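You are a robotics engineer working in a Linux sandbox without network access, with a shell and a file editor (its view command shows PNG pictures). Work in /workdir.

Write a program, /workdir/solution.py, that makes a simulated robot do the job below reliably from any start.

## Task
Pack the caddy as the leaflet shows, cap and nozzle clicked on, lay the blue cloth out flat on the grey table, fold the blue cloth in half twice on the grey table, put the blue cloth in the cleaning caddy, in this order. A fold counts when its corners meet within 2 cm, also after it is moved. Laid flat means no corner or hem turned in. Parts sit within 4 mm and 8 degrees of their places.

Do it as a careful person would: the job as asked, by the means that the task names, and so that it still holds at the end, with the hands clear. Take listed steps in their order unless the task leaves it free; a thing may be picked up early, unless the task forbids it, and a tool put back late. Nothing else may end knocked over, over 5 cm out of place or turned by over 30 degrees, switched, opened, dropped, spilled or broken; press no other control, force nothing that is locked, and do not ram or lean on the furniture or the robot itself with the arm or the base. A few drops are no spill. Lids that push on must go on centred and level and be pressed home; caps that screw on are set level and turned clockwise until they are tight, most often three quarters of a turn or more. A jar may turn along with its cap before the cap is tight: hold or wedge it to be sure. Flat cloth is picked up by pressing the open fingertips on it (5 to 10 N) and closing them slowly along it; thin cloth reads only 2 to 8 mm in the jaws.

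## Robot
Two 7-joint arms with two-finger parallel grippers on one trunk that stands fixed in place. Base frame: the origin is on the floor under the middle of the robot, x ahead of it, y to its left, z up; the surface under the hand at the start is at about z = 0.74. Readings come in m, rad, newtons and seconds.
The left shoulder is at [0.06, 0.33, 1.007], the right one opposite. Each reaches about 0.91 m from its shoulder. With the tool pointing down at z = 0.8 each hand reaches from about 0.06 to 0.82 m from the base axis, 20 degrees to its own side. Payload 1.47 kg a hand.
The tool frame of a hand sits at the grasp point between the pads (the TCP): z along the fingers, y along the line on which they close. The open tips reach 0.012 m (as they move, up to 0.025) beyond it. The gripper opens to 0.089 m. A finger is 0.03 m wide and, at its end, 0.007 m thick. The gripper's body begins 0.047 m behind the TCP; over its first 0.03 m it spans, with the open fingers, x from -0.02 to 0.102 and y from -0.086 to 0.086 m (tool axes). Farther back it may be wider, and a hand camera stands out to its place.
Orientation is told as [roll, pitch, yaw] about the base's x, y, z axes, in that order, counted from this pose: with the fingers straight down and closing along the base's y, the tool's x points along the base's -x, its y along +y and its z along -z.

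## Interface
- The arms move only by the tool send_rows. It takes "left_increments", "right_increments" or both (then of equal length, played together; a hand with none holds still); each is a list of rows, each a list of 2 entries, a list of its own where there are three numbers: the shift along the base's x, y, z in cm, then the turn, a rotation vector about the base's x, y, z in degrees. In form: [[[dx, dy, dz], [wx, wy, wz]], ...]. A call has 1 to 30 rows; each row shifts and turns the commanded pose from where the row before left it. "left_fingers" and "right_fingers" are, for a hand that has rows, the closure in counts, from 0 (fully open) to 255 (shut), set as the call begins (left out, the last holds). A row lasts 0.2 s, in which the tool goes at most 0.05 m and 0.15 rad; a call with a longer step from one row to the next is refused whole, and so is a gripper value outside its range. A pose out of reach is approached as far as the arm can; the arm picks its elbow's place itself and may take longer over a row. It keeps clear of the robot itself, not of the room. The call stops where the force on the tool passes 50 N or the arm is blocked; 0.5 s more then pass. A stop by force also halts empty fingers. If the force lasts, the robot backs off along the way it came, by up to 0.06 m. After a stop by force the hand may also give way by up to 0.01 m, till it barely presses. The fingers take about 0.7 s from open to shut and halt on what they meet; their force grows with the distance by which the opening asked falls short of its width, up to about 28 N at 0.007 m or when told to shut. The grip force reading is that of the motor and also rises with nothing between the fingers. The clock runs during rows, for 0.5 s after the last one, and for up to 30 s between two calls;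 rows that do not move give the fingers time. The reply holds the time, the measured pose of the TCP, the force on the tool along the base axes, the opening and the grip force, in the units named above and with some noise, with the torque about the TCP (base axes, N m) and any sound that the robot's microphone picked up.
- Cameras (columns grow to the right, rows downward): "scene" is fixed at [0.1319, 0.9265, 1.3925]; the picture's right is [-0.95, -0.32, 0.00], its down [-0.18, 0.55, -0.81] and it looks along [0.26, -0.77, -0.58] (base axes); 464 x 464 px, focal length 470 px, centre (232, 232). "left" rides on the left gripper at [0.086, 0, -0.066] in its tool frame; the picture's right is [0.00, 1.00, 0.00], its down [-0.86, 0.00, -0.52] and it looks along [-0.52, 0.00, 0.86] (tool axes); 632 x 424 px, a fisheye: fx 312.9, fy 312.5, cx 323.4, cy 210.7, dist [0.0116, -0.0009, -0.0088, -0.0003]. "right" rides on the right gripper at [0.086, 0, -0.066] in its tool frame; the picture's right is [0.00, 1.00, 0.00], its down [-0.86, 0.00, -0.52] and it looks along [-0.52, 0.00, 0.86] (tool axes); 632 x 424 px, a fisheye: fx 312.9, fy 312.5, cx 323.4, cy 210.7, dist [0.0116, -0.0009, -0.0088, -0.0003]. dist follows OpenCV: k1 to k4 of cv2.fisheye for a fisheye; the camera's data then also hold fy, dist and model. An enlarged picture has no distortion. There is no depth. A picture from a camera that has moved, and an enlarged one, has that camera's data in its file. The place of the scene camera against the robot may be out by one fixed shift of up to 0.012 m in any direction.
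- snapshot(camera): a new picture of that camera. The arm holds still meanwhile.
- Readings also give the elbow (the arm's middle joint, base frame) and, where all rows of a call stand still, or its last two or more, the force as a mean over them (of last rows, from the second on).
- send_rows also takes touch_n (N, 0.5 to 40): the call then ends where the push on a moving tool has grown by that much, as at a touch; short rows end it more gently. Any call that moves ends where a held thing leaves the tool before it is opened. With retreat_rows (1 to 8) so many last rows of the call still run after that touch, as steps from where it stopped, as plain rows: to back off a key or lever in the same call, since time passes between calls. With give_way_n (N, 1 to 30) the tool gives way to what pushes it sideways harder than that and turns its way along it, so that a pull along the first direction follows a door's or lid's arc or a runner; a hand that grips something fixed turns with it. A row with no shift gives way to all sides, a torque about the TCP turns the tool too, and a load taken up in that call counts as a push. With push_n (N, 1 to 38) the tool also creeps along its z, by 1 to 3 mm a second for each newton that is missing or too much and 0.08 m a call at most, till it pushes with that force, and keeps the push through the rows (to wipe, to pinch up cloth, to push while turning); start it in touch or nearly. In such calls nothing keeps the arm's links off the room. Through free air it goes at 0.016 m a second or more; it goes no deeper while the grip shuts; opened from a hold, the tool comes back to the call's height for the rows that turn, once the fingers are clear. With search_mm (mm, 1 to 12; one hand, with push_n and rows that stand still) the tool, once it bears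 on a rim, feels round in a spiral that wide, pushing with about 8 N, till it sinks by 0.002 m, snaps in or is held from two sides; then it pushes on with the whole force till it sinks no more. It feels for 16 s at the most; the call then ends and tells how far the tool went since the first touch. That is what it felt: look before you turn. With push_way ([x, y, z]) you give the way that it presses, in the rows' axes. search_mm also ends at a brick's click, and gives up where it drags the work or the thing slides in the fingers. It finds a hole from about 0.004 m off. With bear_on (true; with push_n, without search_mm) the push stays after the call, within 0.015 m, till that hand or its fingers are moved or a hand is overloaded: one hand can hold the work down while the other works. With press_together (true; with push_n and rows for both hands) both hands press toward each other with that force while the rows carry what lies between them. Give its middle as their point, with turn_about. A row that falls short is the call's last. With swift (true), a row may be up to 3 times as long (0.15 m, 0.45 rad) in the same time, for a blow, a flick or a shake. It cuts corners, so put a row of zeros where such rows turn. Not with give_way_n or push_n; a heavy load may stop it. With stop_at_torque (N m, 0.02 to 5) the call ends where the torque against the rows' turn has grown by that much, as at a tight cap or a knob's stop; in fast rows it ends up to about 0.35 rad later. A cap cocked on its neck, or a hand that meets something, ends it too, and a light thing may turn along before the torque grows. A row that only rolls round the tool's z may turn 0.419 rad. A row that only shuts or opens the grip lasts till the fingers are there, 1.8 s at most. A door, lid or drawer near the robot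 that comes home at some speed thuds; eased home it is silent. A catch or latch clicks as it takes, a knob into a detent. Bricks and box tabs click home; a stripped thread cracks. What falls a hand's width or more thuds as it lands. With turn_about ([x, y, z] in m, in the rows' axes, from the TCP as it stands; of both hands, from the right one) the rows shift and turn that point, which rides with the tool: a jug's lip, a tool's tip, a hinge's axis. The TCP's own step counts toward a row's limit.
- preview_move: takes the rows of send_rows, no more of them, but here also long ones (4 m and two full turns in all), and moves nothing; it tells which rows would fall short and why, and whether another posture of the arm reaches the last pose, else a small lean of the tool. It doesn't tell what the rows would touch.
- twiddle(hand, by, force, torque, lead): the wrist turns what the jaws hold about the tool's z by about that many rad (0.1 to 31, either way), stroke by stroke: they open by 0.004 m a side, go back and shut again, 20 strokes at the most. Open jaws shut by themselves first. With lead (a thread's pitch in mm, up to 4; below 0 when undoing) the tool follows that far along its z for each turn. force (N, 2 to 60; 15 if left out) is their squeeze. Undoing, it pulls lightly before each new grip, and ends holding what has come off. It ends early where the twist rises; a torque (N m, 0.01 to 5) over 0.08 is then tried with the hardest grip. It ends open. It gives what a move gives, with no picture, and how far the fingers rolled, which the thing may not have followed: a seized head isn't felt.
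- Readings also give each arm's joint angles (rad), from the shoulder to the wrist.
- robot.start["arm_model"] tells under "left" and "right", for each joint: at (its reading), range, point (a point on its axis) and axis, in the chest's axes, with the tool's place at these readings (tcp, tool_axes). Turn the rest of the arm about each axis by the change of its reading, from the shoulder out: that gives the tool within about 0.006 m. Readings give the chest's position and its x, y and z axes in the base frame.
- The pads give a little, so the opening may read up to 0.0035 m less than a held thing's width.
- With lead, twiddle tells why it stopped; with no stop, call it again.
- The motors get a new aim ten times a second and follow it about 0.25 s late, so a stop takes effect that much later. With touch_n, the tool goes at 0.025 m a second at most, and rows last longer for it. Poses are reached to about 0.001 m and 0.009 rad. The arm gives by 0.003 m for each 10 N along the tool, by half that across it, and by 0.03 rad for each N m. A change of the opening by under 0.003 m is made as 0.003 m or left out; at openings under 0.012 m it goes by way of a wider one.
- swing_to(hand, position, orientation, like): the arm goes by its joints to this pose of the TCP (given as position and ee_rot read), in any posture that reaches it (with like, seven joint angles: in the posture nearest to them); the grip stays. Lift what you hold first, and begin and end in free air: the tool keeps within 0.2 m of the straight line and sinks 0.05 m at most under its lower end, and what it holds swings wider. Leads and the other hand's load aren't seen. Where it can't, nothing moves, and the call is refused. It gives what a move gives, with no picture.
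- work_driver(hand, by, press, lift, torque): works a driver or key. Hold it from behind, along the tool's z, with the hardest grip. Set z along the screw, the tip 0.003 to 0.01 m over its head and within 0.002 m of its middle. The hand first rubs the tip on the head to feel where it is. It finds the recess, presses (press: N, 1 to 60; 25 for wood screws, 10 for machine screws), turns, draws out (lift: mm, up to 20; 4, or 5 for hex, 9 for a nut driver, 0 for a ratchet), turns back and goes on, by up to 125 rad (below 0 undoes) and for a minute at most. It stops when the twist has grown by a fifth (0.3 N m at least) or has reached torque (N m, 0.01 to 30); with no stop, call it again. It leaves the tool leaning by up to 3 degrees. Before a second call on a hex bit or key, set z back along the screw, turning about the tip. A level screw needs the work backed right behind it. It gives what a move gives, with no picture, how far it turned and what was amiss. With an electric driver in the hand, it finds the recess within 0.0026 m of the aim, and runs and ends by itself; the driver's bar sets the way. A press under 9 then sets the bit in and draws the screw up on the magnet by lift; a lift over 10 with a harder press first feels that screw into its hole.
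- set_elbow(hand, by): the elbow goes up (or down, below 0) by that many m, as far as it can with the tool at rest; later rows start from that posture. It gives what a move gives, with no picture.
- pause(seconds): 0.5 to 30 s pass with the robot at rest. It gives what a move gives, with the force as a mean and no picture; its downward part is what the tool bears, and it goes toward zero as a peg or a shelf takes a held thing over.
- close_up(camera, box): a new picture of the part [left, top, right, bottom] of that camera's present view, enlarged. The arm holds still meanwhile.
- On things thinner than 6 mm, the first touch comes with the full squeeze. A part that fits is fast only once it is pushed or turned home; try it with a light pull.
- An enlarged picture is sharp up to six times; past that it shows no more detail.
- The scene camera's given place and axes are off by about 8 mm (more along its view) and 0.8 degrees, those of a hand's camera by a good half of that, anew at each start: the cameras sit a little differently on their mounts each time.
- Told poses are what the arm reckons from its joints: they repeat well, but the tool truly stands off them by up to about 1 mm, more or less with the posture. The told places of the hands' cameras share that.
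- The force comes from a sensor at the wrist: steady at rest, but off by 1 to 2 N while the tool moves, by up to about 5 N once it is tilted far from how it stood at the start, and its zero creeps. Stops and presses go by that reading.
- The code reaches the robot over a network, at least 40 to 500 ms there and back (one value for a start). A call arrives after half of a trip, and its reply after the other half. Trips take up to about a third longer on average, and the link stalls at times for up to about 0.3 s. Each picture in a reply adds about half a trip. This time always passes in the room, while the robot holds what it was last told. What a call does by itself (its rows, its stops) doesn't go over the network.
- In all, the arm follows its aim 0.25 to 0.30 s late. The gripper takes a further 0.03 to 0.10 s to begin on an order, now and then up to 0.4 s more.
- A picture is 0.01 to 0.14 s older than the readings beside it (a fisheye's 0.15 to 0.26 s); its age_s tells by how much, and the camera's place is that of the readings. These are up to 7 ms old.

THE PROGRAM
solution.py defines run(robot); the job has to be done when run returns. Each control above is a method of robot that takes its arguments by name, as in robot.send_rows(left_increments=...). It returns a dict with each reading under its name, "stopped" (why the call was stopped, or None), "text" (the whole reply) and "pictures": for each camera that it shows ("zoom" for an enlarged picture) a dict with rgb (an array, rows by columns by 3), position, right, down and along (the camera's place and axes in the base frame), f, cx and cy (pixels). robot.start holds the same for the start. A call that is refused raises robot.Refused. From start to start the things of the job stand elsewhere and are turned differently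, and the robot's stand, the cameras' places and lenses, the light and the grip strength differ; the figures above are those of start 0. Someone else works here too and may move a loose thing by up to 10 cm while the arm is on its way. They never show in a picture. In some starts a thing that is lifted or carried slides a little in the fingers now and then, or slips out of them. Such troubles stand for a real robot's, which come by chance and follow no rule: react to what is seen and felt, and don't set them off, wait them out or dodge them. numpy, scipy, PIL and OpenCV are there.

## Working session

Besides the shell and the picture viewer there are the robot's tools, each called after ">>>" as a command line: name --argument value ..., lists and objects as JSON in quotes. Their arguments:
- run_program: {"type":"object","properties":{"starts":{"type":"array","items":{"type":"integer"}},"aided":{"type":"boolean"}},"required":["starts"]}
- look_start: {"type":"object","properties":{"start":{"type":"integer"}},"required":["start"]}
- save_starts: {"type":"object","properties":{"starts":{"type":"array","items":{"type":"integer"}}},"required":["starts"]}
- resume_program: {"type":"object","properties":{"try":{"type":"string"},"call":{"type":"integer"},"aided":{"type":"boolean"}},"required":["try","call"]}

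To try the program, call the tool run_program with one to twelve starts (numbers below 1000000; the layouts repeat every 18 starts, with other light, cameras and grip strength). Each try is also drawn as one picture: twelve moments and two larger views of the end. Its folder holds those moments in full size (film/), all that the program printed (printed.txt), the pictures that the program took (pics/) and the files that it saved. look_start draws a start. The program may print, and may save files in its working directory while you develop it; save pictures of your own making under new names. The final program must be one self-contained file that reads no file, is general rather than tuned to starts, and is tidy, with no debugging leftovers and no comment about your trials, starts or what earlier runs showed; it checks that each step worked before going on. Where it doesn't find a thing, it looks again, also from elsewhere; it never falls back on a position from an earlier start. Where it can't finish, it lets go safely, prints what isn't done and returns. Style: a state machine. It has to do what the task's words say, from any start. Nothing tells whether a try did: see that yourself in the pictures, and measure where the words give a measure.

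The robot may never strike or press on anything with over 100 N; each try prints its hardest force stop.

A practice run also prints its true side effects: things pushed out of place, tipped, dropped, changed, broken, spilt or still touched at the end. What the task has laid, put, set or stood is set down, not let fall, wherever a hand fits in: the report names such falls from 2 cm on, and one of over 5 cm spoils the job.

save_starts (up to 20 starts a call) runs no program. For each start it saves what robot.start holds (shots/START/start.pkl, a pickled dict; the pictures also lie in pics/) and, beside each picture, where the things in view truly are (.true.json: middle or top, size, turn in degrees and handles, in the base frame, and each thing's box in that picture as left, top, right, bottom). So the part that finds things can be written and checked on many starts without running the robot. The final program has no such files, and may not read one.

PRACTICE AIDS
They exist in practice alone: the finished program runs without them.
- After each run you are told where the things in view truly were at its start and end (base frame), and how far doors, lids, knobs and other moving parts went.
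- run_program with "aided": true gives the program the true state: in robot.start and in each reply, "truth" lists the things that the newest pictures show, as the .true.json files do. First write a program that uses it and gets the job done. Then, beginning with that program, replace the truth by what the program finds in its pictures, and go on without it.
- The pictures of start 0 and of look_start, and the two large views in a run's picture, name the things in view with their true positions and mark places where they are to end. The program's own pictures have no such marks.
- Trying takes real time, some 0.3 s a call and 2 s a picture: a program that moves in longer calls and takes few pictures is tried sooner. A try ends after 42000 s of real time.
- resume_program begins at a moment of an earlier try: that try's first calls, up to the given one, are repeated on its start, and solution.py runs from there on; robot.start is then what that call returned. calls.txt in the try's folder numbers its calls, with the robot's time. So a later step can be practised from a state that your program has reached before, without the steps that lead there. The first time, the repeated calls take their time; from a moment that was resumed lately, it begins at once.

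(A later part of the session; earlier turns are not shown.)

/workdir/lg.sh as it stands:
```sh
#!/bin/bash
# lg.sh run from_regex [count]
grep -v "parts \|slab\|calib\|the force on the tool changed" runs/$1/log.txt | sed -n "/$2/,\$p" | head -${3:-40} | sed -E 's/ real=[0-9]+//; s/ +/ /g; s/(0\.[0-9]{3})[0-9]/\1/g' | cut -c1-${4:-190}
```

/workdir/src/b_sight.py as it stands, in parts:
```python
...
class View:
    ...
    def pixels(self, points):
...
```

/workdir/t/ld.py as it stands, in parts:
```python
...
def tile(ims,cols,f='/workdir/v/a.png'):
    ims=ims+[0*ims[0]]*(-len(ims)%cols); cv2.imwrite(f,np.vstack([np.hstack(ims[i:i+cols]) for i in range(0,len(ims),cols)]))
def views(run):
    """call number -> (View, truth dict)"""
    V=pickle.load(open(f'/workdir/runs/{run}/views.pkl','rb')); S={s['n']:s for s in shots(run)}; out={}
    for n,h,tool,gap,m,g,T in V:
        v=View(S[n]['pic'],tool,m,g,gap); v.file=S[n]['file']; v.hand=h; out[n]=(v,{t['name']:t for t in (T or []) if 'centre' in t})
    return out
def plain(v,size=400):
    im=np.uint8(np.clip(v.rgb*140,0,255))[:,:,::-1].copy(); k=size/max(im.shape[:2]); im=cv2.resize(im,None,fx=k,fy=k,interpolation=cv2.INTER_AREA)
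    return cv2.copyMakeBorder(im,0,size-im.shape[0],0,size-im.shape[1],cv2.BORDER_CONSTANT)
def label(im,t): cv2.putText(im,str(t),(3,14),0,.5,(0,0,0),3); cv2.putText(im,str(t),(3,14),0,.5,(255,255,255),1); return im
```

```bash
cd /workdir; cat exp/lib11.py exp/e11.py exp/rlib.py; sed -n '/def ease/,/^    def [a-df-z]/p' src/a_old.py; grep -n "def " src/a_old.py
```

```text
def plough2(hem,out,cam,g=.048,lean=4,steps=3,push=5,off=.005,final=0.):
    b=B[0]; hs=list(hem); R={h:leaning(tool_axes(azimuth_of(cam[h])),out,lean) for h in hs}
    P={h:tcp_for(at_height(hem[h]+off*out,.7403),R[h],g,out) for h in hs}
    go({h:[(at_height(b.at(h),.88),None)]+b.crossing(h,[P[h][0],b.at(h)[1]+(SG[h]*.03 if len(hs)>1 else 0),.90],R[h]) for h in hs},gaps={h:g for h in hs})
    go({h:[(P[h]+.09*UP,R[h]),(P[h]+.012*UP,None),(P[h]+.003*UP,None)] for h in hs})
    go({h:[(P[h]-.001*UP,None)]*3 for h in hs},push_n=push); show(b,'pressed',hs)
    for k in range(1,steps):
        go({h:[(b.at(h)-out*g/steps/2,None)] for h in hs},gaps={h:g*(1-k/steps) for h in hs},push_n=push); show(b,'step',hs)
    go({h:[(b.at(h)-out*(g/steps-.006)/2+.001*UP,None)]*2 for h in hs},gaps={h:final for h in hs}); show(b,'shut',hs)
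def fold_m1(yc,C,xo=.49):
    b=B[0]; gap=.04; inn=.015; e=unit(at_height(C[2]-C[3],0)); n=np.cross(e,UP)
    m,f=best_line(C); nn=np.cross(UP,f); e0=unit(at_height(C[1]-C[0],0)); o0=np.cross(e0,UP)
    aim={h:[(C[i]-2*((C[i]-m)@nn)*nn-C[j])@v for v in(o0,e0)] for h,i,j in(('left',3,0),('right',2,1))}; say('aim',mm(list(aim.values())).tolist())
    P={'left':C[3]+.018*e+inn*n,'right':C[2]-.018*e+inn*n}; R={'left':tool_axes(azimuth_of(e)),'right':tool_axes(azimuth_of(-e))}
    go({h:[(at_height(P[h],.80),R[h])] for h in HANDS},gaps={h:gap for h in HANDS}); pinch(HANDS,plain=True); corners('pinched')
    w=np.linalg.norm(b.at('left')-b.at('right'))/2
    go({h:[(b.at(h)+[0,0,.03],None),([.52,yc+SG[h]*w,1.0],IN[h]),([xo,yc+SG[h]*w,1.125],None)] for h in HANDS},.04,{h:0 for h in HANDS})
    rel(HANDS,[(0,1.118),(.01,1.085),(.06,1.045),(.20,.915),(.16,.885),(.12,.845)],-X,.03); show(b,'over'); C=corners('over')
    e2=unit(at_height(C[1]-C[0],0)); o=np.cross(UP,e2)
    T={h:C[j]+aim[h][0]*o+aim[h][1]*e2 for h,j in(('left',0),('right',1))}; e3=unit(at_height(T['right']-T['left'],0)); o=np.cross(UP,e3); mid=(T['left']+T['right'])/2
    A={h:mid-SG[h]*w*e3-.041*o for h in HANDS}; R={'left':tool_axes(azimuth_of(e3)),'right':tool_axes(azimuth_of(-e3))}
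    go({h:[(at_height(A[h]-.012*o,.825),R[h]),(at_height(A[h],.81),None)] for h in HANDS},.02); corners('held')
    let_go(HANDS,o); C=corners('FOLD1'); say('miss1',mm(C[3]-C[0]),mm(C[2]-C[1])); return C
def take_end(C1,g=.048):
    b=B[0]; A_,B_=(C1[0]+C1[3])/2,(C1[1]+C1[2])/2; e=unit(at_height(A_-B_,0)); o=np.cross(e,UP)
    E=A_+e*abs((C1[0]-C1[3])@e)/2-o*abs((C1[0]-C1[3])@o)/2
    plough2({'left':E-.014*o,'right':E-.141*o},e,{'left':o,'right':-o},g); corners('pinched')
    return e,o,(b.at('left')-A_)@o,(A_-tip_of('left',-e))@e
def arc_pass(T,R,e,pts,g=.04):
    go({h:[(tcp_for(T[h]-t*e+z*UP,R[h],g,e),None) for t,z in pts] for h in T},.012)
ARC=[(.005,.006),(.011,.011),(.019,.013)]
def fold_s1(C1,kind,z0,extra):
    b=B[0]; e,o,lat,dep=take_end(C1); say('depth',mm(dep),'lat',mm(lat))
    P={h:b.at(h) for h in HANDS}; R={h:b.pose(h)[1] for h in HANDS}
    def target(C): return {h:at_height((C[1]+C[2])/2+(dep+extra)*e+lat*o+P[h]-P['left'],.766) for h in HANDS}
    A=target(C1); H=.175-dep-.015; arc=lambda h,s,z:(at_height(P[h]+s*(A[h]-P[h]),.767+z),None)
    go({h:[arc(h,.02,.02),arc(h,.2,.75*H),arc(h,.5,H),arc(h,.8,.62*H)] for h in HANDS},.025,{h:0 for h in HANDS})
    b.call('set_elbow',hand='left',by=.15); show(b,'over'); say('joints',b.joints('left'),b.reading['left_elbow'])
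    A=target(corners('over')); T={h:at_height(A[h]+.003*e,.748+z0) for h in HANDS}
    go({h:[(tcp_for(T[h]+.012*e+.015*UP,R[h],.005,e),None),(tcp_for(T[h],R[h],.005,e),None)] for h in HANDS},.02); show(b,'down'); rep('held')
    if kind in 'AB':
        for g in(.018,.030,.040): go({h:[(tcp_for(T[h],R[h],g,e),None)] for h in HANDS},gaps={h:g for h in HANDS})
        rep('opened')
        arc_pass(T,R,e,ARC+([(.029,.010),(.040,.003-z0),(.054,.003-z0),(.058,.03)] if kind=='A' else [(.045,.012),(.05,.03)]))
    else: go({h:[(b.at(h)-.065*e,None),(b.at(h)-.07*e+.03*UP,None)] for h in HANDS},.02,{h:.03 for h in HANDS})
    C=rep('PASS1'); tip_pic('left',150,-60)
    if kind!='A':
        T={h:at_height((C[1]+C[2])/2+.05*e+lat*o+P[h]-P['left'],.752) for h in HANDS}
        go({h:[(tcp_for(T[h]+.03*UP,R[h],.04,e),None)] for h in HANDS},gaps={h:.04 for h in HANDS})
        arc_pass(T,R,e,[(0,0),(.015,0),(.022,.005),(.030,.008),(.040,.004),(.050,-.001),(.064,-.001),(.068,.03)]); rep('PASS2'); tip_pic('left',150,-60)
    return -e,o
def fold_s2(C1,drag,zd,crease):
    b=B[0]
    if crease:
        A_,B_=(C1[0]+C1[3])/2,(C1[1]+C1[2])/2; e=unit(at_height(A_-B_,0)); o=np.cross(e,UP)
        for s in(.13,.055):
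            Q={'left':A_-.165*o-(.175-s)*e,'right':B_-.165*o+(.175-s)*e}
            go({h:[(at_height(b.at(h),.81),None),(at_height(Q[h],.81),OUT[h] if 0 else None),(at_height(Q[h],.770),None)] for h in HANDS},gaps={h:0 for h in HANDS}) if s>.1 else None
        go({h:[(at_height(b.at(h),.82),None)] for h in HANDS}); C1=corners('creased')
    e,o,lat,dep=take_end(C1); say('depth',mm(dep),'lat',mm(lat))
    P={h:b.at(h) for h in HANDS}; R={'left':tool_axes(azimuth_of(o)),'right':tool_axes(azimuth_of(-o))}
    go({h:[(P[h]+.03*UP,None),(at_height(P[h]-.08*e,.98),R[h]),(at_height(P[h]-.06*e,1.08),None),(at_height(P[h]+.01*e,1.115),None)] for h in HANDS},.035,{h:0 for h in HANDS}); corners('hang')
    lag={1.03:.085,1.0:.125}[zd]
    rel(HANDS,[(.01,1.08),(.05,1.045),(lag,zd),(lag+drag,zd)],-e,.025); corners('dragged')
    b.call('set_elbow',hand='left',by=.15)
    rel(HANDS,[(.20-lag,.915),(.16-lag,.885),(.12-lag,.85)],-e,.03); show(b,'over'); C=corners('over'); tip_pic('left',205,-90)
    A={h:(C[1]+C[2])/2-(dep+.004)*e+lat*o+P[h]-P['left'] for h in HANDS}
    go({h:[(at_height(A[h]-.012*e,.83),None),(at_height(A[h],.815),None)] for h in HANDS},.02); rep('held')
    let_go(HANDS,e); rep('PASS1'); tip_pic('left',205,-90)
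    return e,o
def leave():
    b=B[0]
    go({'right':[(b.at('right')+[-.02,0,.08],None)],'left':[(b.at('left')+[.02,0,.08],None)]},gaps={h:.085 for h in HANDS})
    go({'left':[([b.at('left')[0],.33,1.0],None)],'right':[([b.at('right')[0],min(-.1,b.at('right')[1]),.92],None)]})
def carry3(robot,diag,cg,depth,final):
    b=B[0]; h='right'; C=corners('before carry')
    tray,holes=tray_of(robot); side=np.cross(UP,holes); m=C.mean(0)
    P=m-diag*depth; best=None; arm=b.arms[h]
    for s1 in(1,-1):
        for s2 in(1,-1):
            d=unit(-holes+s2*side); a0=azimuth_of(s1*diag); a1=a0+azimuth_of(d)-azimuth_of(diag)
            R0,R1=tool_axes(a0),tool_axes(a1)
            score=min(arm.ease(at_height(P,.77),R0),arm.ease(at_height(P,.9),R0),arm.ease(at_height(tray-.15*d,1.0),R1),arm.ease(at_height(tray+.14*d,.8),R1))
            if score>0: score=min(score,.3)-.05*abs(arm.posture(at_height(P,.9),R0)[6]-arm.posture(at_height(tray,.9),R1)[6])+1
            if best is None or score>best[0]: best=(score,R0,R1,d,a0)
    score,R0,R1,d,a0=best; say('entry',d,score)
    go({h:b.crossing(h,at_height(P,.85),R0)},gaps={h:cg}); z=.7403+tip_len(cg)
    go({h:[(at_height(P,z+.012),None),(at_height(P,z+.003),None)]}); go({h:[(at_height(P,z-.001),None)]*3},push_n=5); show(b,'pressed',[h])
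    b.still([h],2,{h:final},push_n=5); show(b,'shut',[h]); rep('pinched')
    go({h:[(b.at(h)+[0,0,.03],None),(at_height(b.at(h)-.08*diag,.91),None),(at_height(b.at(h)-.12*diag,1.04),None)]},.03); show(b,'up',[h]); rep('up')
    go({h:b.crossing(h,at_height(tray-.16*d,1.04),R1)},.035); tf=.127-depth+.005
    go({h:[(at_height(tray+t*d,z),None) for t,z in[(-.16,1.0),(-.13,.975),(-.07,.94),(tf-.03,.825),(tf,.80)]]},.025); show(b,'in',[h]); rep('in')
    let_go([h],d,.01,.06); go({h:[(b.at(h)+[0,0,.05],None)]}); C=rep('END'); tip_pic(h,205,-90)
    Q=C.mean(0)-.016*d
    go({h:[(at_height(Q,.82),None),(at_height(Q,.777),None),(at_height(Q,.777),None),(at_height(Q,.87),None)]},.02,{h:0}); rep('ENDPAT'); tip_pic(h,205,-90)
VAR={9:('A',.002,0,(.07,.014,0)),27:('B',.002,0,(.08,.02,0)),45:('C',.003,0,(.085,.024,.008)),
     16:('A',.005,0,(.08,.02,.008)),34:('B',.005,0,(.085,.024,0)),52:('C',.006,0,(.07,.014,.008)),
     10:('S',.05,1.03,0,(.07,.014,0)),28:('S',.09,1.03,0,(.08,.02,0)),46:('S',.07,1.0,0,(.085,.024,.008)),
     7:('S',.09,1.0,0,(.08,.02,.008)),25:('S',.07,1.03,1,(.085,.024,0)),43:('S',.07,1.0,1,(.07,.014,.008))}
def experiment(robot):
    v=VAR[START]; say('layout',START%18,v)
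    b,yc,C=lay_flat(robot); C=fold_m1(yc,C)
    end,o=fold_s2(C,*v[1:4]) if v[0]=='S' else fold_s1(C,*v[:3])
    leave(); C=rep('FOLD2')
    if spread(C)<45: carry3(robot,unit(end+o),*v[-1])
def resume(robot):
    b=B[0]=Body(robot); _LAST[0]=robot.start; return b
def tip_pic(h,half=90,dy=0):
    B[0].call('close_up',camera=h,box=[323-half,300-half+dy,323+half,300+half+dy])
def two(tag,idx):
    C=np.array(truth('blue cloth')['own_corners']); say(tag,'t=%.1f'%B[0].reading['time_s'],*[mm(C[i]-[0,0,.74]) for i in idx],'top',mm(truth('blue cloth')['top_z']-.74),*['%s %s g%d Fz%.1f'%(h[0],mm(B[0].at(h)-[0,0,.74]),1000*B[0].gap(h),B[0].force(h)[2]) for h in WATCH]); return C
WATCH=['left']
def tip_len(g): return .0255-.0544+np.sqrt(.055**2-(g/2-.008)**2)
def tcp_for(tip,R,g,side):
    """TCP that puts the pad's lower edge of the finger on that side (unit vector) at tip"""
    y=R[:,1]*np.sign(R[:,1]@side); return tip-R[:,2]*tip_len(g)-y*g/2
def tip_of(h,side):
    p,R=B[0].pose(h); g=B[0].gap(h); y=R[:,1]*np.sign(R[:,1]@side); return p+R[:,2]*tip_len(g)+y*g/2
def soft_pinch(hem,out,cam,g=.046,lean=5,stack=.004,final=.006,pic=None,off=.006):
    """hem: {hand: point on outermost hem}"""
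    b=B[0]; hs=list(hem); R={h:leaning(tool_axes(azimuth_of(cam[h])),out,lean) for h in hs}
    P={h:tcp_for(at_height(hem[h]+off*out,.7406),R[h],g,out) for h in hs}
    go({h:b.crossing(h,P[h]+.06*UP,R[h]) for h in hs},gaps={h:g for h in hs})
    go({h:[(P[h]+.008*UP,None)] for h in hs})
    for h in hs: go({h:[(P[h]-.006*UP,None)]},.005,touch_n=1.5)
    z={h:tip_of(h,out)[2] for h in hs}; anchor={h:tip_of(h,-out) for h in hs}; say('touch z',mm(np.array(list(z.values()))*10-7.4))
    if pic: pic('touch')
    for gk,up in((g-.012,0),(g-.024,0),(g-.033,.002),(final,.003)):
        T={h:tcp_for(anchor[h],R[h],gk,-out) for h in hs}
        for h in hs: T[h][2]=tcp_for(at_height(anchor[h],z[h]+up),R[h],gk,out)[2]
        go({h:[(T[h],None)] for h in hs},gaps={h:gk for h in hs})
        if pic: pic('g%d'%(1000*gk))
    return anchor
    def ease(self, p, R):
        """Room left in the tightest joint (rad) at that pose; below zero where it can't be held."""
        q = self.posture(p, R)
        if q is None:
            return -1.0
        return float(np.minimum(q - self.limits[:, 0], self.limits[:, 1] - q).min())


class Body:
    """Moves the two arms and keeps the newest readings."""

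    STEP, TURN = 0.048, 0.145

    def __init__(self, robot):
        self.robot = robot
        self.reading = robot.start
        self.arms = {hand: Arm(robot.start, hand) for hand in HANDS}

    def call(self, name, **arguments):
14:def unit(v):
19:def turn(rotvec):
23:def rotvec(matrix):
27:def angle(a, b):
31:def heading(azimuth):
35:def azimuth_of(v):
39:def at_height(point, z):
43:def tool_axes(camera_side, lean=0.0):
49:def other(hand):
58:    def __init__(self, start, hand):
69:    def forward(self, q):
78:    def solve(self, p, R, seed):
94:    def posture(self, p, R):
104:    def ease(self, p, R):
117:    def __init__(self, robot):
122:    def call(self, name, **arguments):
128:    def pose(self, hand):
132:    def at(self, hand):
135:    def joints(self, hand):
138:    def gap(self, hand):
141:    def force(self, hand):
144:    def follow(self, paths, gaps=None, **options):
161:    def line(self, start, end, count):
166:    def rows_needed(self, start, end, step):
170:    def through(self, routes, step=STEP):
183:    def move(self, hand, p, R=None, gap=None, step=STEP, **options):
186:    def still(self, hands, rows, gaps=None, **options):
189:    def way_round(self, hand, p, R, pieces=4):
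197:    def crossing(self, hand, p, R):
202:    def swing(self, hand, p, R):
214:    def __init__(self, picture):
222:    def bend(self, theta):
225:    def pixels(self, points):
234:    def rays(self, pixels):
245:    def on_level(self, pixels, z):
```

```bash
cd /workdir; cat t/tp.py; ls runs | tr '\n' ' ' | cut -c1-1500; for s in 4 9 10 11; do echo == $s; grep -n "parts\|see \|FIND_PART\|LOOK_ROUND" runs/022_start$s/log.txt | head -14 | sed -E 's/ +/ /g; s/(0\.[0-9]{3})[0-9]/\1/g' | cut -c1-330; done
```

```text
exec(open('/workdir/t/ld.py').read())
sts=[int(a) for a in sys.argv[2:]] or (1,2,4,5,6,8,9,10,11,12,14,16)
SH=np.array([[.06,.33,1],[.06,-.33,1]])
def room_of(S):
    r=Room(SH)
    for slab,vs in((CADDY,(S[1],S[3])),(BOARD,(S[0],S[2]))):
        r.slabs[slab]=max((fit_slab(spot_slab(slab,s['view'],r),s['view'],s['view'].fingers) for s in vs),key=lambda l:l.score)
    for s in S[:4]: r.see_cloth(s['view'])
    return r
for st in sts:
    S,T=load20(st); t0=time.time(); room=room_of(S)
    if sys.argv[1]=='slab':
        l=room.slabs[BOARD]; c=room.slabs[CADDY]; t=T['cleaning caddy']
        print(st,'%.1fs'%(time.time()-t0),'board %.2f'%l.score,np.round(1000*(l.centre-T['keyboard brush']['centre'])[:2],1),round(np.degrees(l.yaw)),'caddy %.2f'%c.score,np.round(1000*(c.centre-t['centre'])[:2],1),round((np.degrees(c.yaw)-t['yaw']+180)%360-180,1))
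    if sys.argv[1]=='close':
      line=''
      for n,vs in partviews(S).items():
        line+=' |'+PN[n].name[:3]
        for s in vs:
            v=s['view']; c=np.array(T[n]['centre']); room.parts={}
            if n=='spray cap' : room.parts={SPRAY:keep} if keep else {}
            room.packed=set(room.parts)
            pl=spot(PN[n],v,room,near=c)
            if n=='screen spray': keep=None
            if not pl: line+=' NONE'; continue
            p=max(((pin_down(m,v,room),m[0].score) for m in pl[:2]),key=lambda p:p[0].score+1.5*p[1])[0]; d=1000*(p.centre-c); bad=np.abs(d).max()>2.5 or abs(np.degrees(p.tilt)-T[n]['tilt'])>4 or p.score<.5
            if n=='screen spray': keep=p
            line+=' %.2f/%.1f'%(p.score,np.abs(d).max())+('!!%s t%d'%(np.round(d),np.degrees(p.tilt)) if bad else '')
      print(st,'%.0fs'%(time.time()-t0),line)
    if sys.argv[1]=='survey':
      for s in (S[0],S[2]):
        t0=time.time(); v=s['view']; room.parts={}; line=''
        for n in [NAMES[i] for i in(0,1,4,2,3)]:
            pl=spot(PN[n],v,room); c=np.array(T[n]['centre'])
            if pl and pl[0][0].score>.45: room.parts[PN[n]]=pl[0][0]
            line+=' |%s '%PN[n].name[:3]+' '.join('%.2f:%d'%(m[0].score,1000*np.linalg.norm((m[0].centre-c)[:2])) for m in pl[:2])
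        print(st,'%.1fs'%(time.time()-t0),line)
002_start1 003_start0 005_start0 006_start1 006_start10 006_start16 006_start7 007_start0 007_start10 007_start11 007_start12 007_start15 007_start16 007_start17 007_start2 007_start3 007_start6 007_start7 007_start9 008_start0 008_start10 008_start11 008_start12 008_start15 008_start16 008_start17 008_start2 008_start3 008_start6 008_start7 008_start9 009_start10 010_start11 010_start12 010_start15 010_start16 010_start25 010_start27 010_start29 010_start30 010_start33 010_start34 010_start7 010_start9 011_start12 011_start15 011_start16 011_start25 011_start27 011_start34 011_start43 011_start45 011_start52 011_start63 011_start7 011_start9 012_start12 012_start15 012_start16 012_start25 012_start27 012_start30 012_start34 012_start43 012_start45 012_start52 012_start7 012_start9 013_start12 013_start15 013_start16 013_start27 013_start30 013_start33 013_start34 013_start45 013_start48 013_start51 013_start52 013_start9 014_start45 015_start34 016_start12 016_start15 016_start16 016_start27 016_start30 016_start33 016_start34 016_start45 016_start48 016_start51 016_start52 016_start9 017_start33 018_start33 019_start10 019_start16 019_start25 019_start27 019_start28 019_start34 019_start43 019_start45 019_start46 019_start52 019_start7 019_start9 020_start1 020_start10 020_start11 020_start12 020_start14 020_start16 020_start2 020_start4 020_start5 020_start6 020_start8 020_start9 021_start0 021_start3 021_start7 022_start0 022_start1 022_start10 022_start11 022_start2 022_
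== 4
1:#0 t=0.0 real=0 LOOK_ROUND | l [0.418 0.197 1.0494] gap 88.8
6: parts blower s0.87 [0.522 0.287 0.766 ] t82.6 ERR[ 2.8 0.8 -0. ] T83 | nozzle s0.74 [0.409 0.351 0.745] t100.0 ERR[ 0.4 -0.9 -0.1] T100
7: parts blower s0.87 [0.517 0.287 0.766 ] t82.6 ERR[-2.1 0.8 -0. ] T83 | nozzle s0.73 [0.408 0.351 0.745] t100.0 ERR[-0.5 -0.5 -0.1] T100 | cap s0.84 [0.223 0.463 0.753] t90.0 ERR[-0.9 -0.6 -0.1] T90 | spray s0.56 [0.261 0.483 0.758] t90.0 ERR[-196.3 87. -52.7] T0 | brush s0.41 [0.391 0.402 0.802 ] t0.0 ERR[-4.1 1.5 0. ] T0
11: see None
12:#14 t=26.3 real=126 FIND_PART spray | l [0.275 0.514 0.835] gap 88.8
14: parts blower s0.86 [0.518 0.287 0.766 ] t82.6 ERR[-1.2 0.6 -0. ] T83 | nozzle s0.66 [0.53 0.339 0.745] t100.0 ERR[121. -12.1 -0.1] T100 | cap s0.90 [0.223 0.462 0.753] t90.0 ERR[-0.8 -1.1 -0.2] T90 | spray s0.49 [0.225 0.503 0.758] t90.0 ERR[-232.9 107.6 -52.7] T0 | brush s0.41 [0.391 0.402 0.802 ] t0.0 ERR[-4.1 1.5 0. ] T0
17: see None
18:#19 t=42.7 real=200 FIND_PART spray | l [0.224 0.529 0.833 ] gap 88.8
20: parts blower s0.86 [0.518 0.287 0.766 ] t82.6 ERR[-1.3 0.8 -0. ] T83 | nozzle s0.67 [0.529 0.339 0.745] t100.0 ERR[120.7 -12.3 -0.1] T100 | cap s0.90 [0.223 0.462 0.753] t90.0 ERR[-0.1 -1.1 -0.2] T90 | spray s0.49 [0.224 0.423 0.758] t90.0 ERR[-233.6 27.1 -52.7] T0 | brush s0.41 [0.391 0.402 0.802 ] t0.0 ERR[-4.1 1.5 0. ] T0
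23: see spray s0.52 [0.202 0.497 0.758] t90.0 ERR[-255.2 101.9 -52.7] T0
27: see None
28:#27 t=73.0 real=308 FIND_PART spray | l [0.191 0.521 0.832] gap 88.8
30: parts blower s0.86 [0.518 0.288 0.766 ] t82.6 ERR[-1.3 1.2 -0. ] T83 | nozzle s0.64 [0.529 0.340 0.745] t100.0 ERR[120.6 -11.8 -0.1] T100 | cap s0.90 [0.224 0.463 0.753] t90.0 ERR[ 0.1 -0.7 -0.1] T90 | spray s0.49 [0.262 0.483 0.758] t90.0 ERR[-195.8 87.7 -52.7] T0 | brush s0.41 [0.391 0.402 0.802 ] t0.0 ERR[-4.1 1.5 0. ] T0
33: see spray s0.78 [0.457 0.396 0.811] t0.0 ERR[-0.6 0.2 0.5] T0
== 9
1:#0 t=0.0 real=0 LOOK_ROUND | l [0.370 0.126 1.0757] gap 88.9
6: parts cap s0.90 [0.414 0.252 0.753] t90.0 ERR[ 1.6 2.2 -0.1] T90 | blower s0.87 [0.541 0.241 0.766 ] t82.6 ERR[ 0.4 -1.4 -0. ] T83 | nozzle s0.66 [0.550 0.440 0.745] t100.0 ERR[-2.4 13.7 -8.1] T72 | brush s0.48 [0.458 0.338 0.802 ] t0.0 ERR[1.2 4.9 0. ] T0 | spray s0.48 [0.457 0.262 0.758] t90.0 ERR[126.2 -31.9 -52.7] T0
7: parts cap s0.91 [0.413 0.250 0.753] t90.0 ERR[ 0.7 0.8 -0.1] T90 | blower s0.86 [0.541 0.244 0.766 ] t82.6 ERR[-0. 1.6 -0. ] T83 | nozzle s0.67 [0.556 0.429 0.745] t100.0 ERR[ 3.6 2.3 -8.1] T72 | brush s0.32 [0.452 0.332 0.802 ] t0.0 ERR[-4.1 -2. 0. ] T0 | spray s0.52 [0.454 0.252 0.758] t90.0 ERR[123.3 -41.6 -52.7] T0
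11: see None
12:#14 t=23.0 real=99 FIND_PART spray | l [0.450 0.231 0.838] gap 88.9
14: parts cap s0.91 [0.414 0.248 0.753] t90.0 ERR[ 1.7 -2. -0.1] T90 | blower s0.87 [0.541 0.242 0.766 ] t82.6 ERR[ 0.8 -0.7 -0. ] T83 | nozzle s0.69 [0.556 0.427 0.745] t100.0 ERR[ 3.8 -0. -8.1] T72 | brush s0.36 [0.453 0.330 0.802 ] t0.0 ERR[-3.3 -3.8 0. ] T0 | spray s0.53 [0.455 0.249 0.758] t90.0 ERR[124.3 -44.5 -52.7] T0
17: see spray s0.84 [0.331 0.294 0.811] t0.0 ERR[0.1 0.4 0.5] T0
21: see spray s0.76 [0.331 0.294 0.811] t0.0 ERR[0. 0.6 0.5] T0
35:#33 t=67.9 real=280 FIND_PART brush | r [ 0.349 -0.474 0.900] gap 88.6
37: parts cap s0.91 [0.413 0.252 0.753] t90.0 ERR[ 0.9 2. -0.1] T90 | blower s0.86 [0.540 0.244 0.766 ] t82.6 ERR[-0.1 1.9 -0. ] T83 | nozzle s0.63 [0.556 0.43 0.745] t100.0 ERR[ 3.2 3. -8.1] T72 | brush s0.34 [0.450 0.335 0.802 ] t0.0 ERR[-6.7 1. 0. ] T0
40: see brush s0.47 [0.457 0.333 0.802] t1.7 ERR[-0. -1. 0.4] T0
56:#52 t=103.4 real=393 FIND_PART blower | l [ 0.384 -0.345 0.868] gap 88.9
58: parts cap s0.91 [0.414 0.252 0.753] t90.0 ERR[ 1.8 2.4 -0.2] T90 | blower s0.87 [0.541 0.244 0.766 ] t82.6 ERR[ 0.7 1.5 -0. ] T83 | nozzle s0.55 [0.551 0.417 0.780] t0.0 ERR[-0.2 -8.9 26.9] T72
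61: see blower s0.94 [0.541 0.243 0.765] t82.6 ERR[ 0.3 0.8 -0.1] T83
== 10
1:#0 t=0.0 real=0 LOOK_ROUND | l [0.453 0.093 1.0161] gap 88.8
6: parts blower s0.89 [0.627 0.146 0.766 ] t82.6 ERR[ 1.2 1. -0. ] T83 | cap s0.73 [0.319 0.383 0.753] t90.0 ERR[-149.9 -32.5 -1.1] T180 | spray s0.72 [0.294 0.390 0.758] t90.0 ERR[-5.4 1.2 0.3] T90 | nozzle s0.62 [0.538 0.237 0.745] t100.0 ERR[ 2.7 2.8 -0.1] T100 | brush s0.39 [0.516 0.301 0.802 ] t0.0 ERR[-1.9 -0.3 0. ] T0
7: parts blower s0.89 [0.627 0.146 0.766 ] t82.6 ERR[ 1.2 1.3 -0. ] T83 | cap s0.85 [0.470 0.419 0.755 ] t180.0 ERR[1.5 3. 0. ] T180 | spray s0.76 [0.299 0.387 0.758] t90.0 ERR[-0.5 -1.4 0.3] T90 | nozzle s0.66 [0.537 0.239 0.745] t100.0 ERR[ 1.7 4.1 -0.1] T100 | brush s0.46 [0.503 0.259 0.797 ] t0.0 ERR[-14.7 -42.5 -5. ] T0
11: see spray s0.85 [0.364 0.368 0.758] t95.3 ERR[ 64.9 -21. 0.3] T90
14:#17 t=42.1 real=168 FIND_PART spray | l [0.451 0.384 0.832] gap 0.0
16: parts blower s0.87 [0.626 0.146 0.766 ] t82.6 ERR[ 0.3 1.2 -0. ] T83 | cap s0.85 [0.469 0.418 0.755 ] t0.0 ERR[0.9 2.4 0. ] T180 | spray s0.75 [0.298 0.387 0.758] t90.0 ERR[-1.1 -1.5 0.3] T90 | nozzle s0.61 [0.650 0.195 0.745] t100.0 ERR[114.7 -38.2 -0.1] T100 | brush s0.44 [0.514 0.285 0.802 ] t0.0 ERR[-0.8 -2.8 0. ] T0
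19: see spray s0.73 [0.299 0.388 0.758] t90.0 ERR[-0.5 -0.2 0.3] T90
28: see spray s0.87 [ 0.544 -0.135 0.758] t90.0 ERR[ 0.1 -0.2 0.3] T90
42:#44 t=107.0 real=366 FIND_PART brush | l [ 0.374 -0.312 0.833] gap 88.4
44: parts blower s0.88 [0.626 0.145 0.766 ] t82.6 ERR[ 0.5 0.6 -0. ] T83 | cap s0.86 [0.470 0.418 0.755 ] t0.0 ERR[1.1 2.4 0. ] T180 | nozzle s0.62 [0.635 0.196 0.745] t100.0 ERR[ 99.3 -37.1 -0.1] T100 | brush s0.41 [0.514 0.288 0.802 ] t0.0 ERR[-1. 0.2 0. ] T0
47: see brush s0.53 [0.513 0.287 0.802 ] t0.0 ERR[-1.1 -0.6 0. ] T0
61:#61 t=152.8 real=478 FIND_PART blower | r [ 0.462 -0.422 0.870] gap 88.4
63: parts blower s0.90 [0.627 0.146 0.766 ] t82.6 ERR[ 1.3 1. -0. ] T83 | cap s0.86 [0.470 0.418 0.755 ] t0.0 ERR[1.1 2.4 0. ] T180 | nozzle s0.70 [0.536 0.234 0.745] t100.0 ERR[ 0.9 0.9 -0.1] T100
66: see blower s0.74 [0.626 0.141 0.765] t82.5 ERR[ 0.3 -3.5 -0.2] T83
== 11
1:#0 t=0.0 real=0 LOOK_ROUND | l [0.387 0.056 1.049 ] gap 88.8
6: parts blower s0.85 [0.522 0.430 0.766 ] t82.6 ERR[-0.4 -0.2 -0. ] T83 | spray s0.69 [0.579 0.209 0.758] t90.0 ERR[3. 0.4 0.3] T90 | cap s0.67 [0.566 0.239 0.753] t90.0 ERR[310.1 18.8 -0.2] T90 | nozzle s0.50 [0.380 0.328 0.763] t100.0 ERR[46.8 51. -0.1] T100 | brush s0.49 [0.421 0.298 0.802 ] t0.0 ERR[-3.9 1.7 0. ] T0
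7: parts blower s0.88 [0.521 0.432 0.766 ] t82.6 ERR[-1.6 1.3 -0. ] T83 | spray s0.75 [0.577 0.210 0.758] t90.0 ERR[1.4 1.7 0.3] T90 | cap s0.77 [0.570 0.234 0.753] t90.0 ERR[314.2 13.9 -0.2] T90 | nozzle s0.61 [0.575 0.268 0.745] t100.0 ERR[241.4 -8.7 -18.1] T100 | brush s0.44 [0.420 0.296 0.802 ] t0.0 ERR[-4.9 -0.2 0. ] T0
11: see spray s0.74 [0.574 0.208 0.758] t90.0 ERR[-1.5 -0.1 0.3] T90
14:#13 t=25.7 real=118 FIND_PART spray | l [0.559 0.211 0.888] gap 88.8
16: parts blower s0.86 [0.522 0.430 0.766 ] t82.6 ERR[-0.1 -0.8 -0. ] T83 | spray s0.65 [0.558 0.282 0.758] t90.0 ERR[-17.4 73.6 0.3] T90 | cap s0.69 [0.565 0.251 0.753] t90.0 ERR[309.7 30.9 -0.1] T90 | nozzle s0.50 [0.522 0.368 0.763] t100.0 ERR[188.4 91.9 -0.1] T100 | brush s0.49 [0.483 0.373 0.750] t88.0 ERR[ 58.9 76.7 -51.6]
19: see spray s0.66 [0.575 0.210 0.758] t90.0 ERR[-0.1 1.2 0.3] T90
32:#28 t=55.5 real=228 FIND_PART brush | l [ 0.443 -0.249 0.832] gap 88.3
34: parts blower s0.88 [0.521 0.433 0.766 ] t82.6 ERR[-1.5 2. -0. ] T83 | cap s0.84 [0.254 0.222 0.755 ] t0.0 ERR[-1.9 1.5 1. ] T90 | nozzle s0.49 [0.326 0.272 0.780] t0.0 ERR[-7.2 -4.4 16.9] T100 | brush s0.40 [0.419 0.297 0.802 ] t0.0 ERR[-5.1 0.7 0. ] T0
37: see brush s0.65 [0.424 0.296 0.802 ] t0.0 ERR[-0.7 -0.2 0. ] T0
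51:#45 t=97.0 real=339 FIND_PART blower | r [ 0.500 -0.409 0.871] gap 88.8
53: parts blower s0.87 [0.521 0.433 0.766 ] t82.6 ERR[-1.1 2.4 -0. ] T83 | cap s0.84 [0.254 0.222 0.755 ] t0.0 ERR[-1.9 1.5 1. ] T90 | nozzle s0.49 [0.326 0.272 0.780] t0.0 ERR[-7.2 -4.4 16.9] T100
56: see blower s0.73 [0.522 0.431 0.765] t82.6 ERR[-0.1 0.5 -0.1] T83
61: see blower s0.87 [0.523 0.429 0.766 ] t82.7 ERR[ 0.5 -1.3 -0. ] T83
```

```bash
cd /workdir; cat > t/q1.py <<'E'
exec(open('/workdir/t/ld.py').read())
ims=[]
for st in (4,9,10,11):
    V=views(f'022_start{st}'); ks=sorted(V); k=[n for n in ks if V[n][0].hand=='left'][0]; v,T=V[k]
    im=np.uint8(np.clip(v.rgb*140,0,255))[:,:,::-1].copy()
    c=v.pixels(T['screen spray']['centre']); k2=3
    ims.append(label(cv2.warpAffine(im,np.float32([[k2,0,200-c[0]*k2],[0,k2,200-c[1]*k2]]),(400,400)),f'{st} #{k}'))
for st in (4,9,10,11):
    V=views(f'022_start{st}'); ks=sorted(V); k=[n for n in ks if V[n][0].hand=='left'][1]; v,T=V[k]; ims.append(label(plain(v),f'{st} #{k}'))
tile(ims,4)
E
python3 t/q1.py
```

```text
(no output)
```

View /workdir/v/a.png

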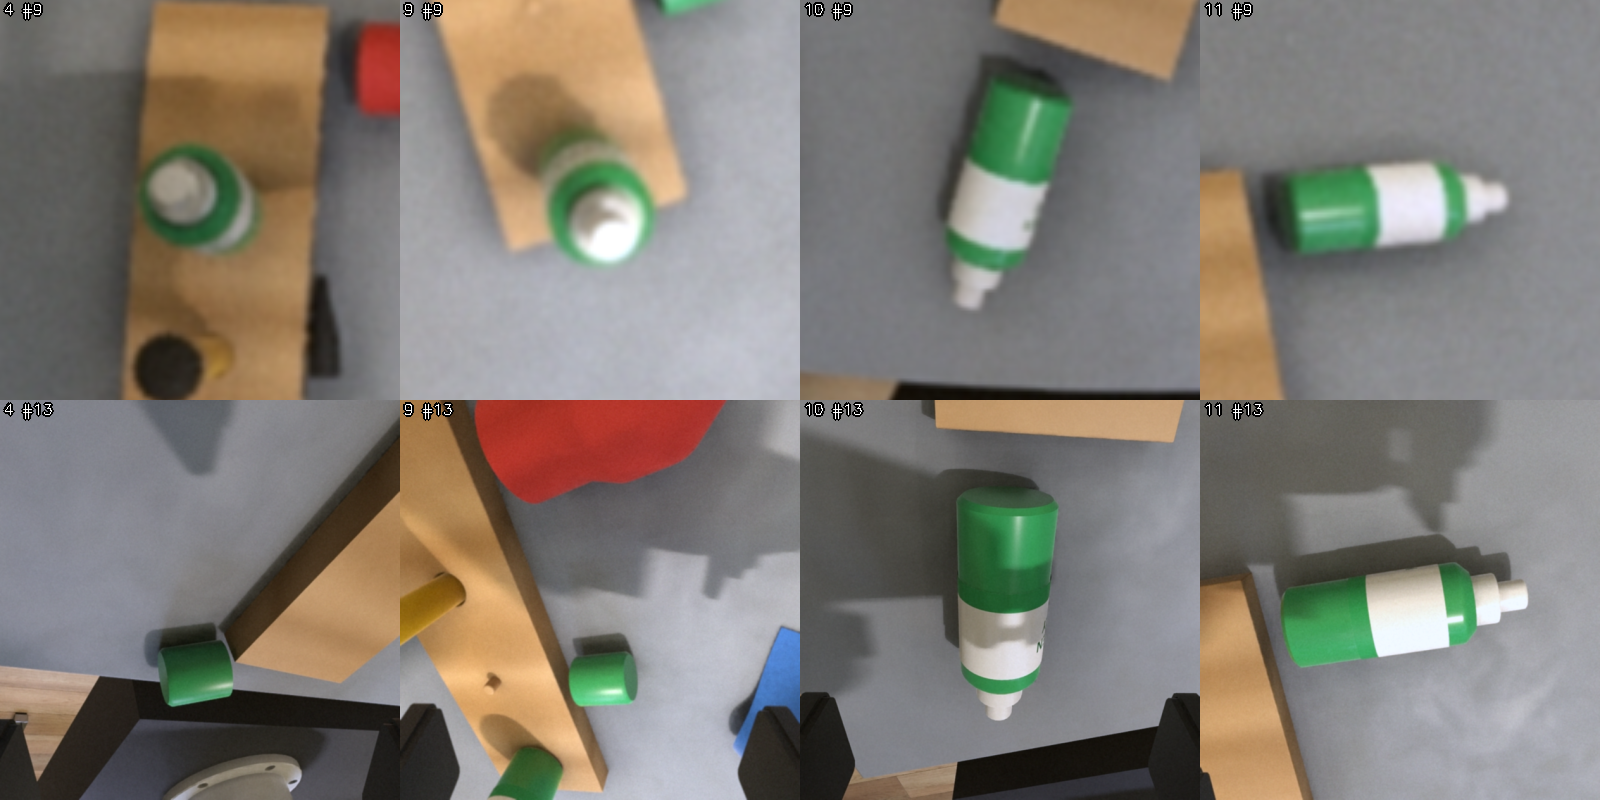

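```bash
cd /workdir; ./lg.sh 022_start1 "AIM_PART blower" 64 200
```

```text
#93 t=236.6 AIM_PART blower | r [ 0.473 -0.463 0.916] gap 43.6
 held nominal blower s1.00 [ 0.473 -0.463 0.900] t0.2 ERR[-0.1 -0.3 0.1] T0 | fit blower s0.30 [ 0.477 -0.457 0.891] t4.4 ERR[ 3.5 6. -8.6] T0 d_tool [-7.2 0.1 8.7] dang 4.4
 seat True caddy s0.99 hole ERR[ 1. 1.2 -0.1]
#94 t=236.6 SEAT_PART blower | r [ 0.473 -0.463 0.916] gap 43.6
 down 0.1 F [-0.3 -0.3 -0.5]
#98 t=245.7 CHECK_SEAT blower | r [ 0.474 -0.460 0.883] gap 70.4
 seated True blower s0.97 [ 0.474 -0.461 0.791] t0.2 ERR[ 0.9 0.7 -0.8] T0 off [ 0.1 -0.4 -1.3]
#100 t=246.9 NOTE_PACKED blower | r [ 0.474 -0.460 0.883] gap 88.8
#100 t=246.9 NEXT_PART blower | r [ 0.474 -0.460 0.883] gap 88.8
#100 t=246.9 FIND_PART cap | r [ 0.474 -0.460 0.883] gap 88.8
#104 t=254.7 REACH_FOR_PART cap | r [ 0.474 -0.460 0.883] gap 88.8
 plan NO PLAN
 see cap s0.87 [0.361 0.298 0.773 ] t0.0 ERR[-0.4 0.2 -0. ] T0
 plan right g0/19 0.60: az90 ln0 c0.27 o47 > az30 ln0 c0.00 o47 FINAL
#107 t=266.3 REACH_FOR_PART cap | r [ 0.249 -0.640 1.0206] gap 88.8
 plan right g0/19 0.60: az90 ln0 c0.27 o47 > az30 ln0 c0.00 o47 FINAL
 see cap s0.76 [0.362 0.297 0.773 ] t0.0 ERR[ 0.1 -0.4 -0. ] T0
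 plan right g0/19 0.47: az74 ln0 c0.27 o47 > az15 ln0 c0.00 o47 FINAL
#111 t=282.8 GRASP_PART cap | r [0.361 0.298 0.855] gap 88.8
#114 t=289.2 CARRY_PART cap | r [0.362 0.297 0.791] gap 27.6
#115 t=295.5 AIM_PART cap | r [ 0.596 -0.341 0.969] gap 27.6
 held nominal cap s1.00 [ 0.596 -0.341 0.951] t0.2 ERR[0.1 0.2 0.2] T1 | fit cap s0.54 [ 0.595 -0.342 0.949] t8.4 ERR[-0.6 -0.3 -1.5] T1 d_tool [-0.8 0.3 1.7] dang 8.5
 seat True caddy s0.75 base spray s0.76 [ 0.594 -0.342 0.797] t0.1 ERR[-1.6 -0.8 -0.1] T0
#116 t=295.5 SEAT_PART cap | r [ 0.596 -0.341 0.969] gap 27.6
 down 12.0 F [0.1 0.1 1. ]
 press 5 {} z 0.874 F [-0.2 0.1 3.8] gap 27.6 False [0.596, -0.342, 0.856]
 #120 send_rows TEXT heard: snap
 press 37 {} z 0.858 F [-3.7 0.7 15.8] gap 27.6 False [0.597, -0.342, 0.843]
 press 2 {} z 0.858 F [0.8 0.4 2.6] gap 27.6 False [0.596, -0.342, 0.843]
#123 t=307.9 CHECK_SEAT cap | r [ 0.607 -0.339 0.933] gap 47.6
 seated True cap s0.58 [ 0.594 -0.343 0.842] t0.0 ERR[-0.5 0. -0.5] T0 off [-0.2 -0.7 0.1]
#125 t=309.3 NOTE_PACKED cap | r [ 0.607 -0.339 0.933] gap 88.8
#125 t=309.3 PRESS_HOME cap | r [ 0.607 -0.339 0.933] gap 88.8
 down 2.3 F [-0.3 -0.4 0.9]
 press 38 {} z 0.882 F [-7.2 -0.8 36.2] gap 0.0 False [0.6, -0.342, 0.843]
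#131 t=319.2 CHECK_SEAT cap | r [ 0.588 -0.343 0.897] gap 0.0
 seated True cap s0.54 [ 0.595 -0.343 0.841] t0.0 ERR[-0.7 -0. -1.3] T0 off [ 0.4 -1.1 -0.7]
#133 t=320.9 NOTE_PACKED cap | r [ 0.588 -0.343 0.897] gap 88.8
#133 t=320.9 NEXT_PART cap | r [ 0.588 -0.343 0.897] gap 88.8
#133 t=320.9 FIND_PART nozzle | r [ 0.588 -0.343 0.897] gap 88.8
#135 t=324.4 REACH_FOR_PART nozzle | r [ 0.588 -0.343 0.897] gap 88.8
 plan left g-100/0 2.96: az149 ln0 c0.91 o23 > az360 ln0 c0.00 o34 @0.53,0.19
 see nozzle s0.96 [0.345 0.392 0.746 ] t100.0 ERR[-0.3 -0.5 -0. ] T100
 plan NO PLAN
#138 t=337.2 MAKE_ROOM nozzle | l [0.326 0.404 0.833] gap 88.8
#142 t=351.1 FIND_PART nozzle | l [0.392 0.394 0.832] gap 0.0
#144 t=353.8 REACH_FOR_PART nozzle | l [0.301 0.469 1.0588] gap 88.8
 plan left g95/16 1.89: az330 ln-4 c0.04 o34 > az180 ln-4 c0.02 o34 @0.62,-0.06
 see nozzle s0.93 [0.345 0.393 0.745] t100.0 ERR[-0.7 0.1 -0.1] T100
 plan left g95/16 1.83: az335 ln-4 c0.04 o34 > az180 ln-4 c0.02 o34 @0.62,-0.06
#146 t=359.1 GRASP_PART nozzle | l [0.348 0.393 0.833] gap 88.8
#149 t=366.9 CARRY_PART nozzle | l [0.341 0.395 0.768 ] gap 14.4
#150 t=373.2 SET_PART_DOWN nozzle | l [ 0.621 -0.062 0.798] gap 14.4
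 down -0.2 F [0.2 0.3 1.2]
#154 t=379.8 REACH_FOR_PART nozzle | l [ 0.615 -0.062 0.842] gap 34.8
 plan right g95/16 0.98: az180 ln-5 c0.02 o34 > az74 ln95 c0.41 o34 FINAL
 see nozzle s1.00 [ 0.616 -0.062 0.745] t100.0 ERR[ 0.6 0.5 -0.1] T100
 plan right g95/16 0.81: az179 ln-4 c0.02 o34 > az74 ln95 c0.41 o34 FINAL
#159 t=398.1 GRASP_PART nozzle | r [ 0.616 -0.063 0.833] gap 88.8
#162 t=403.9 CARRY_PART nozzle | r [ 0.620 -0.063 0.767] gap 14.4
#163 t=410.3 AIM_PART nozzle | r [ 0.45 -0.544 0.868] gap 14.4
 held nominal nozzle s1.00 [ 0.455 -0.524 0.876] t0.2 ERR[ 0.4 -0.3 0.1] T0 | fit nozzle s0.59 [ 0.455 -0.524 0.875] t0.3 ERR[ 0.5 -0.4 -0.8] T0 d_tool [-0.9 0.1 -0.1] dang 0.1
 seat True caddy s0.65 base blower s0.97 [ 0.468 -0.468 0.791] t0.2 ERR[-6.1 -6.1 -0.8] T0
#164 t=410.3 SEAT_PART nozzle | r [ 0.45 -0.544 0.868] gap 14.4
```

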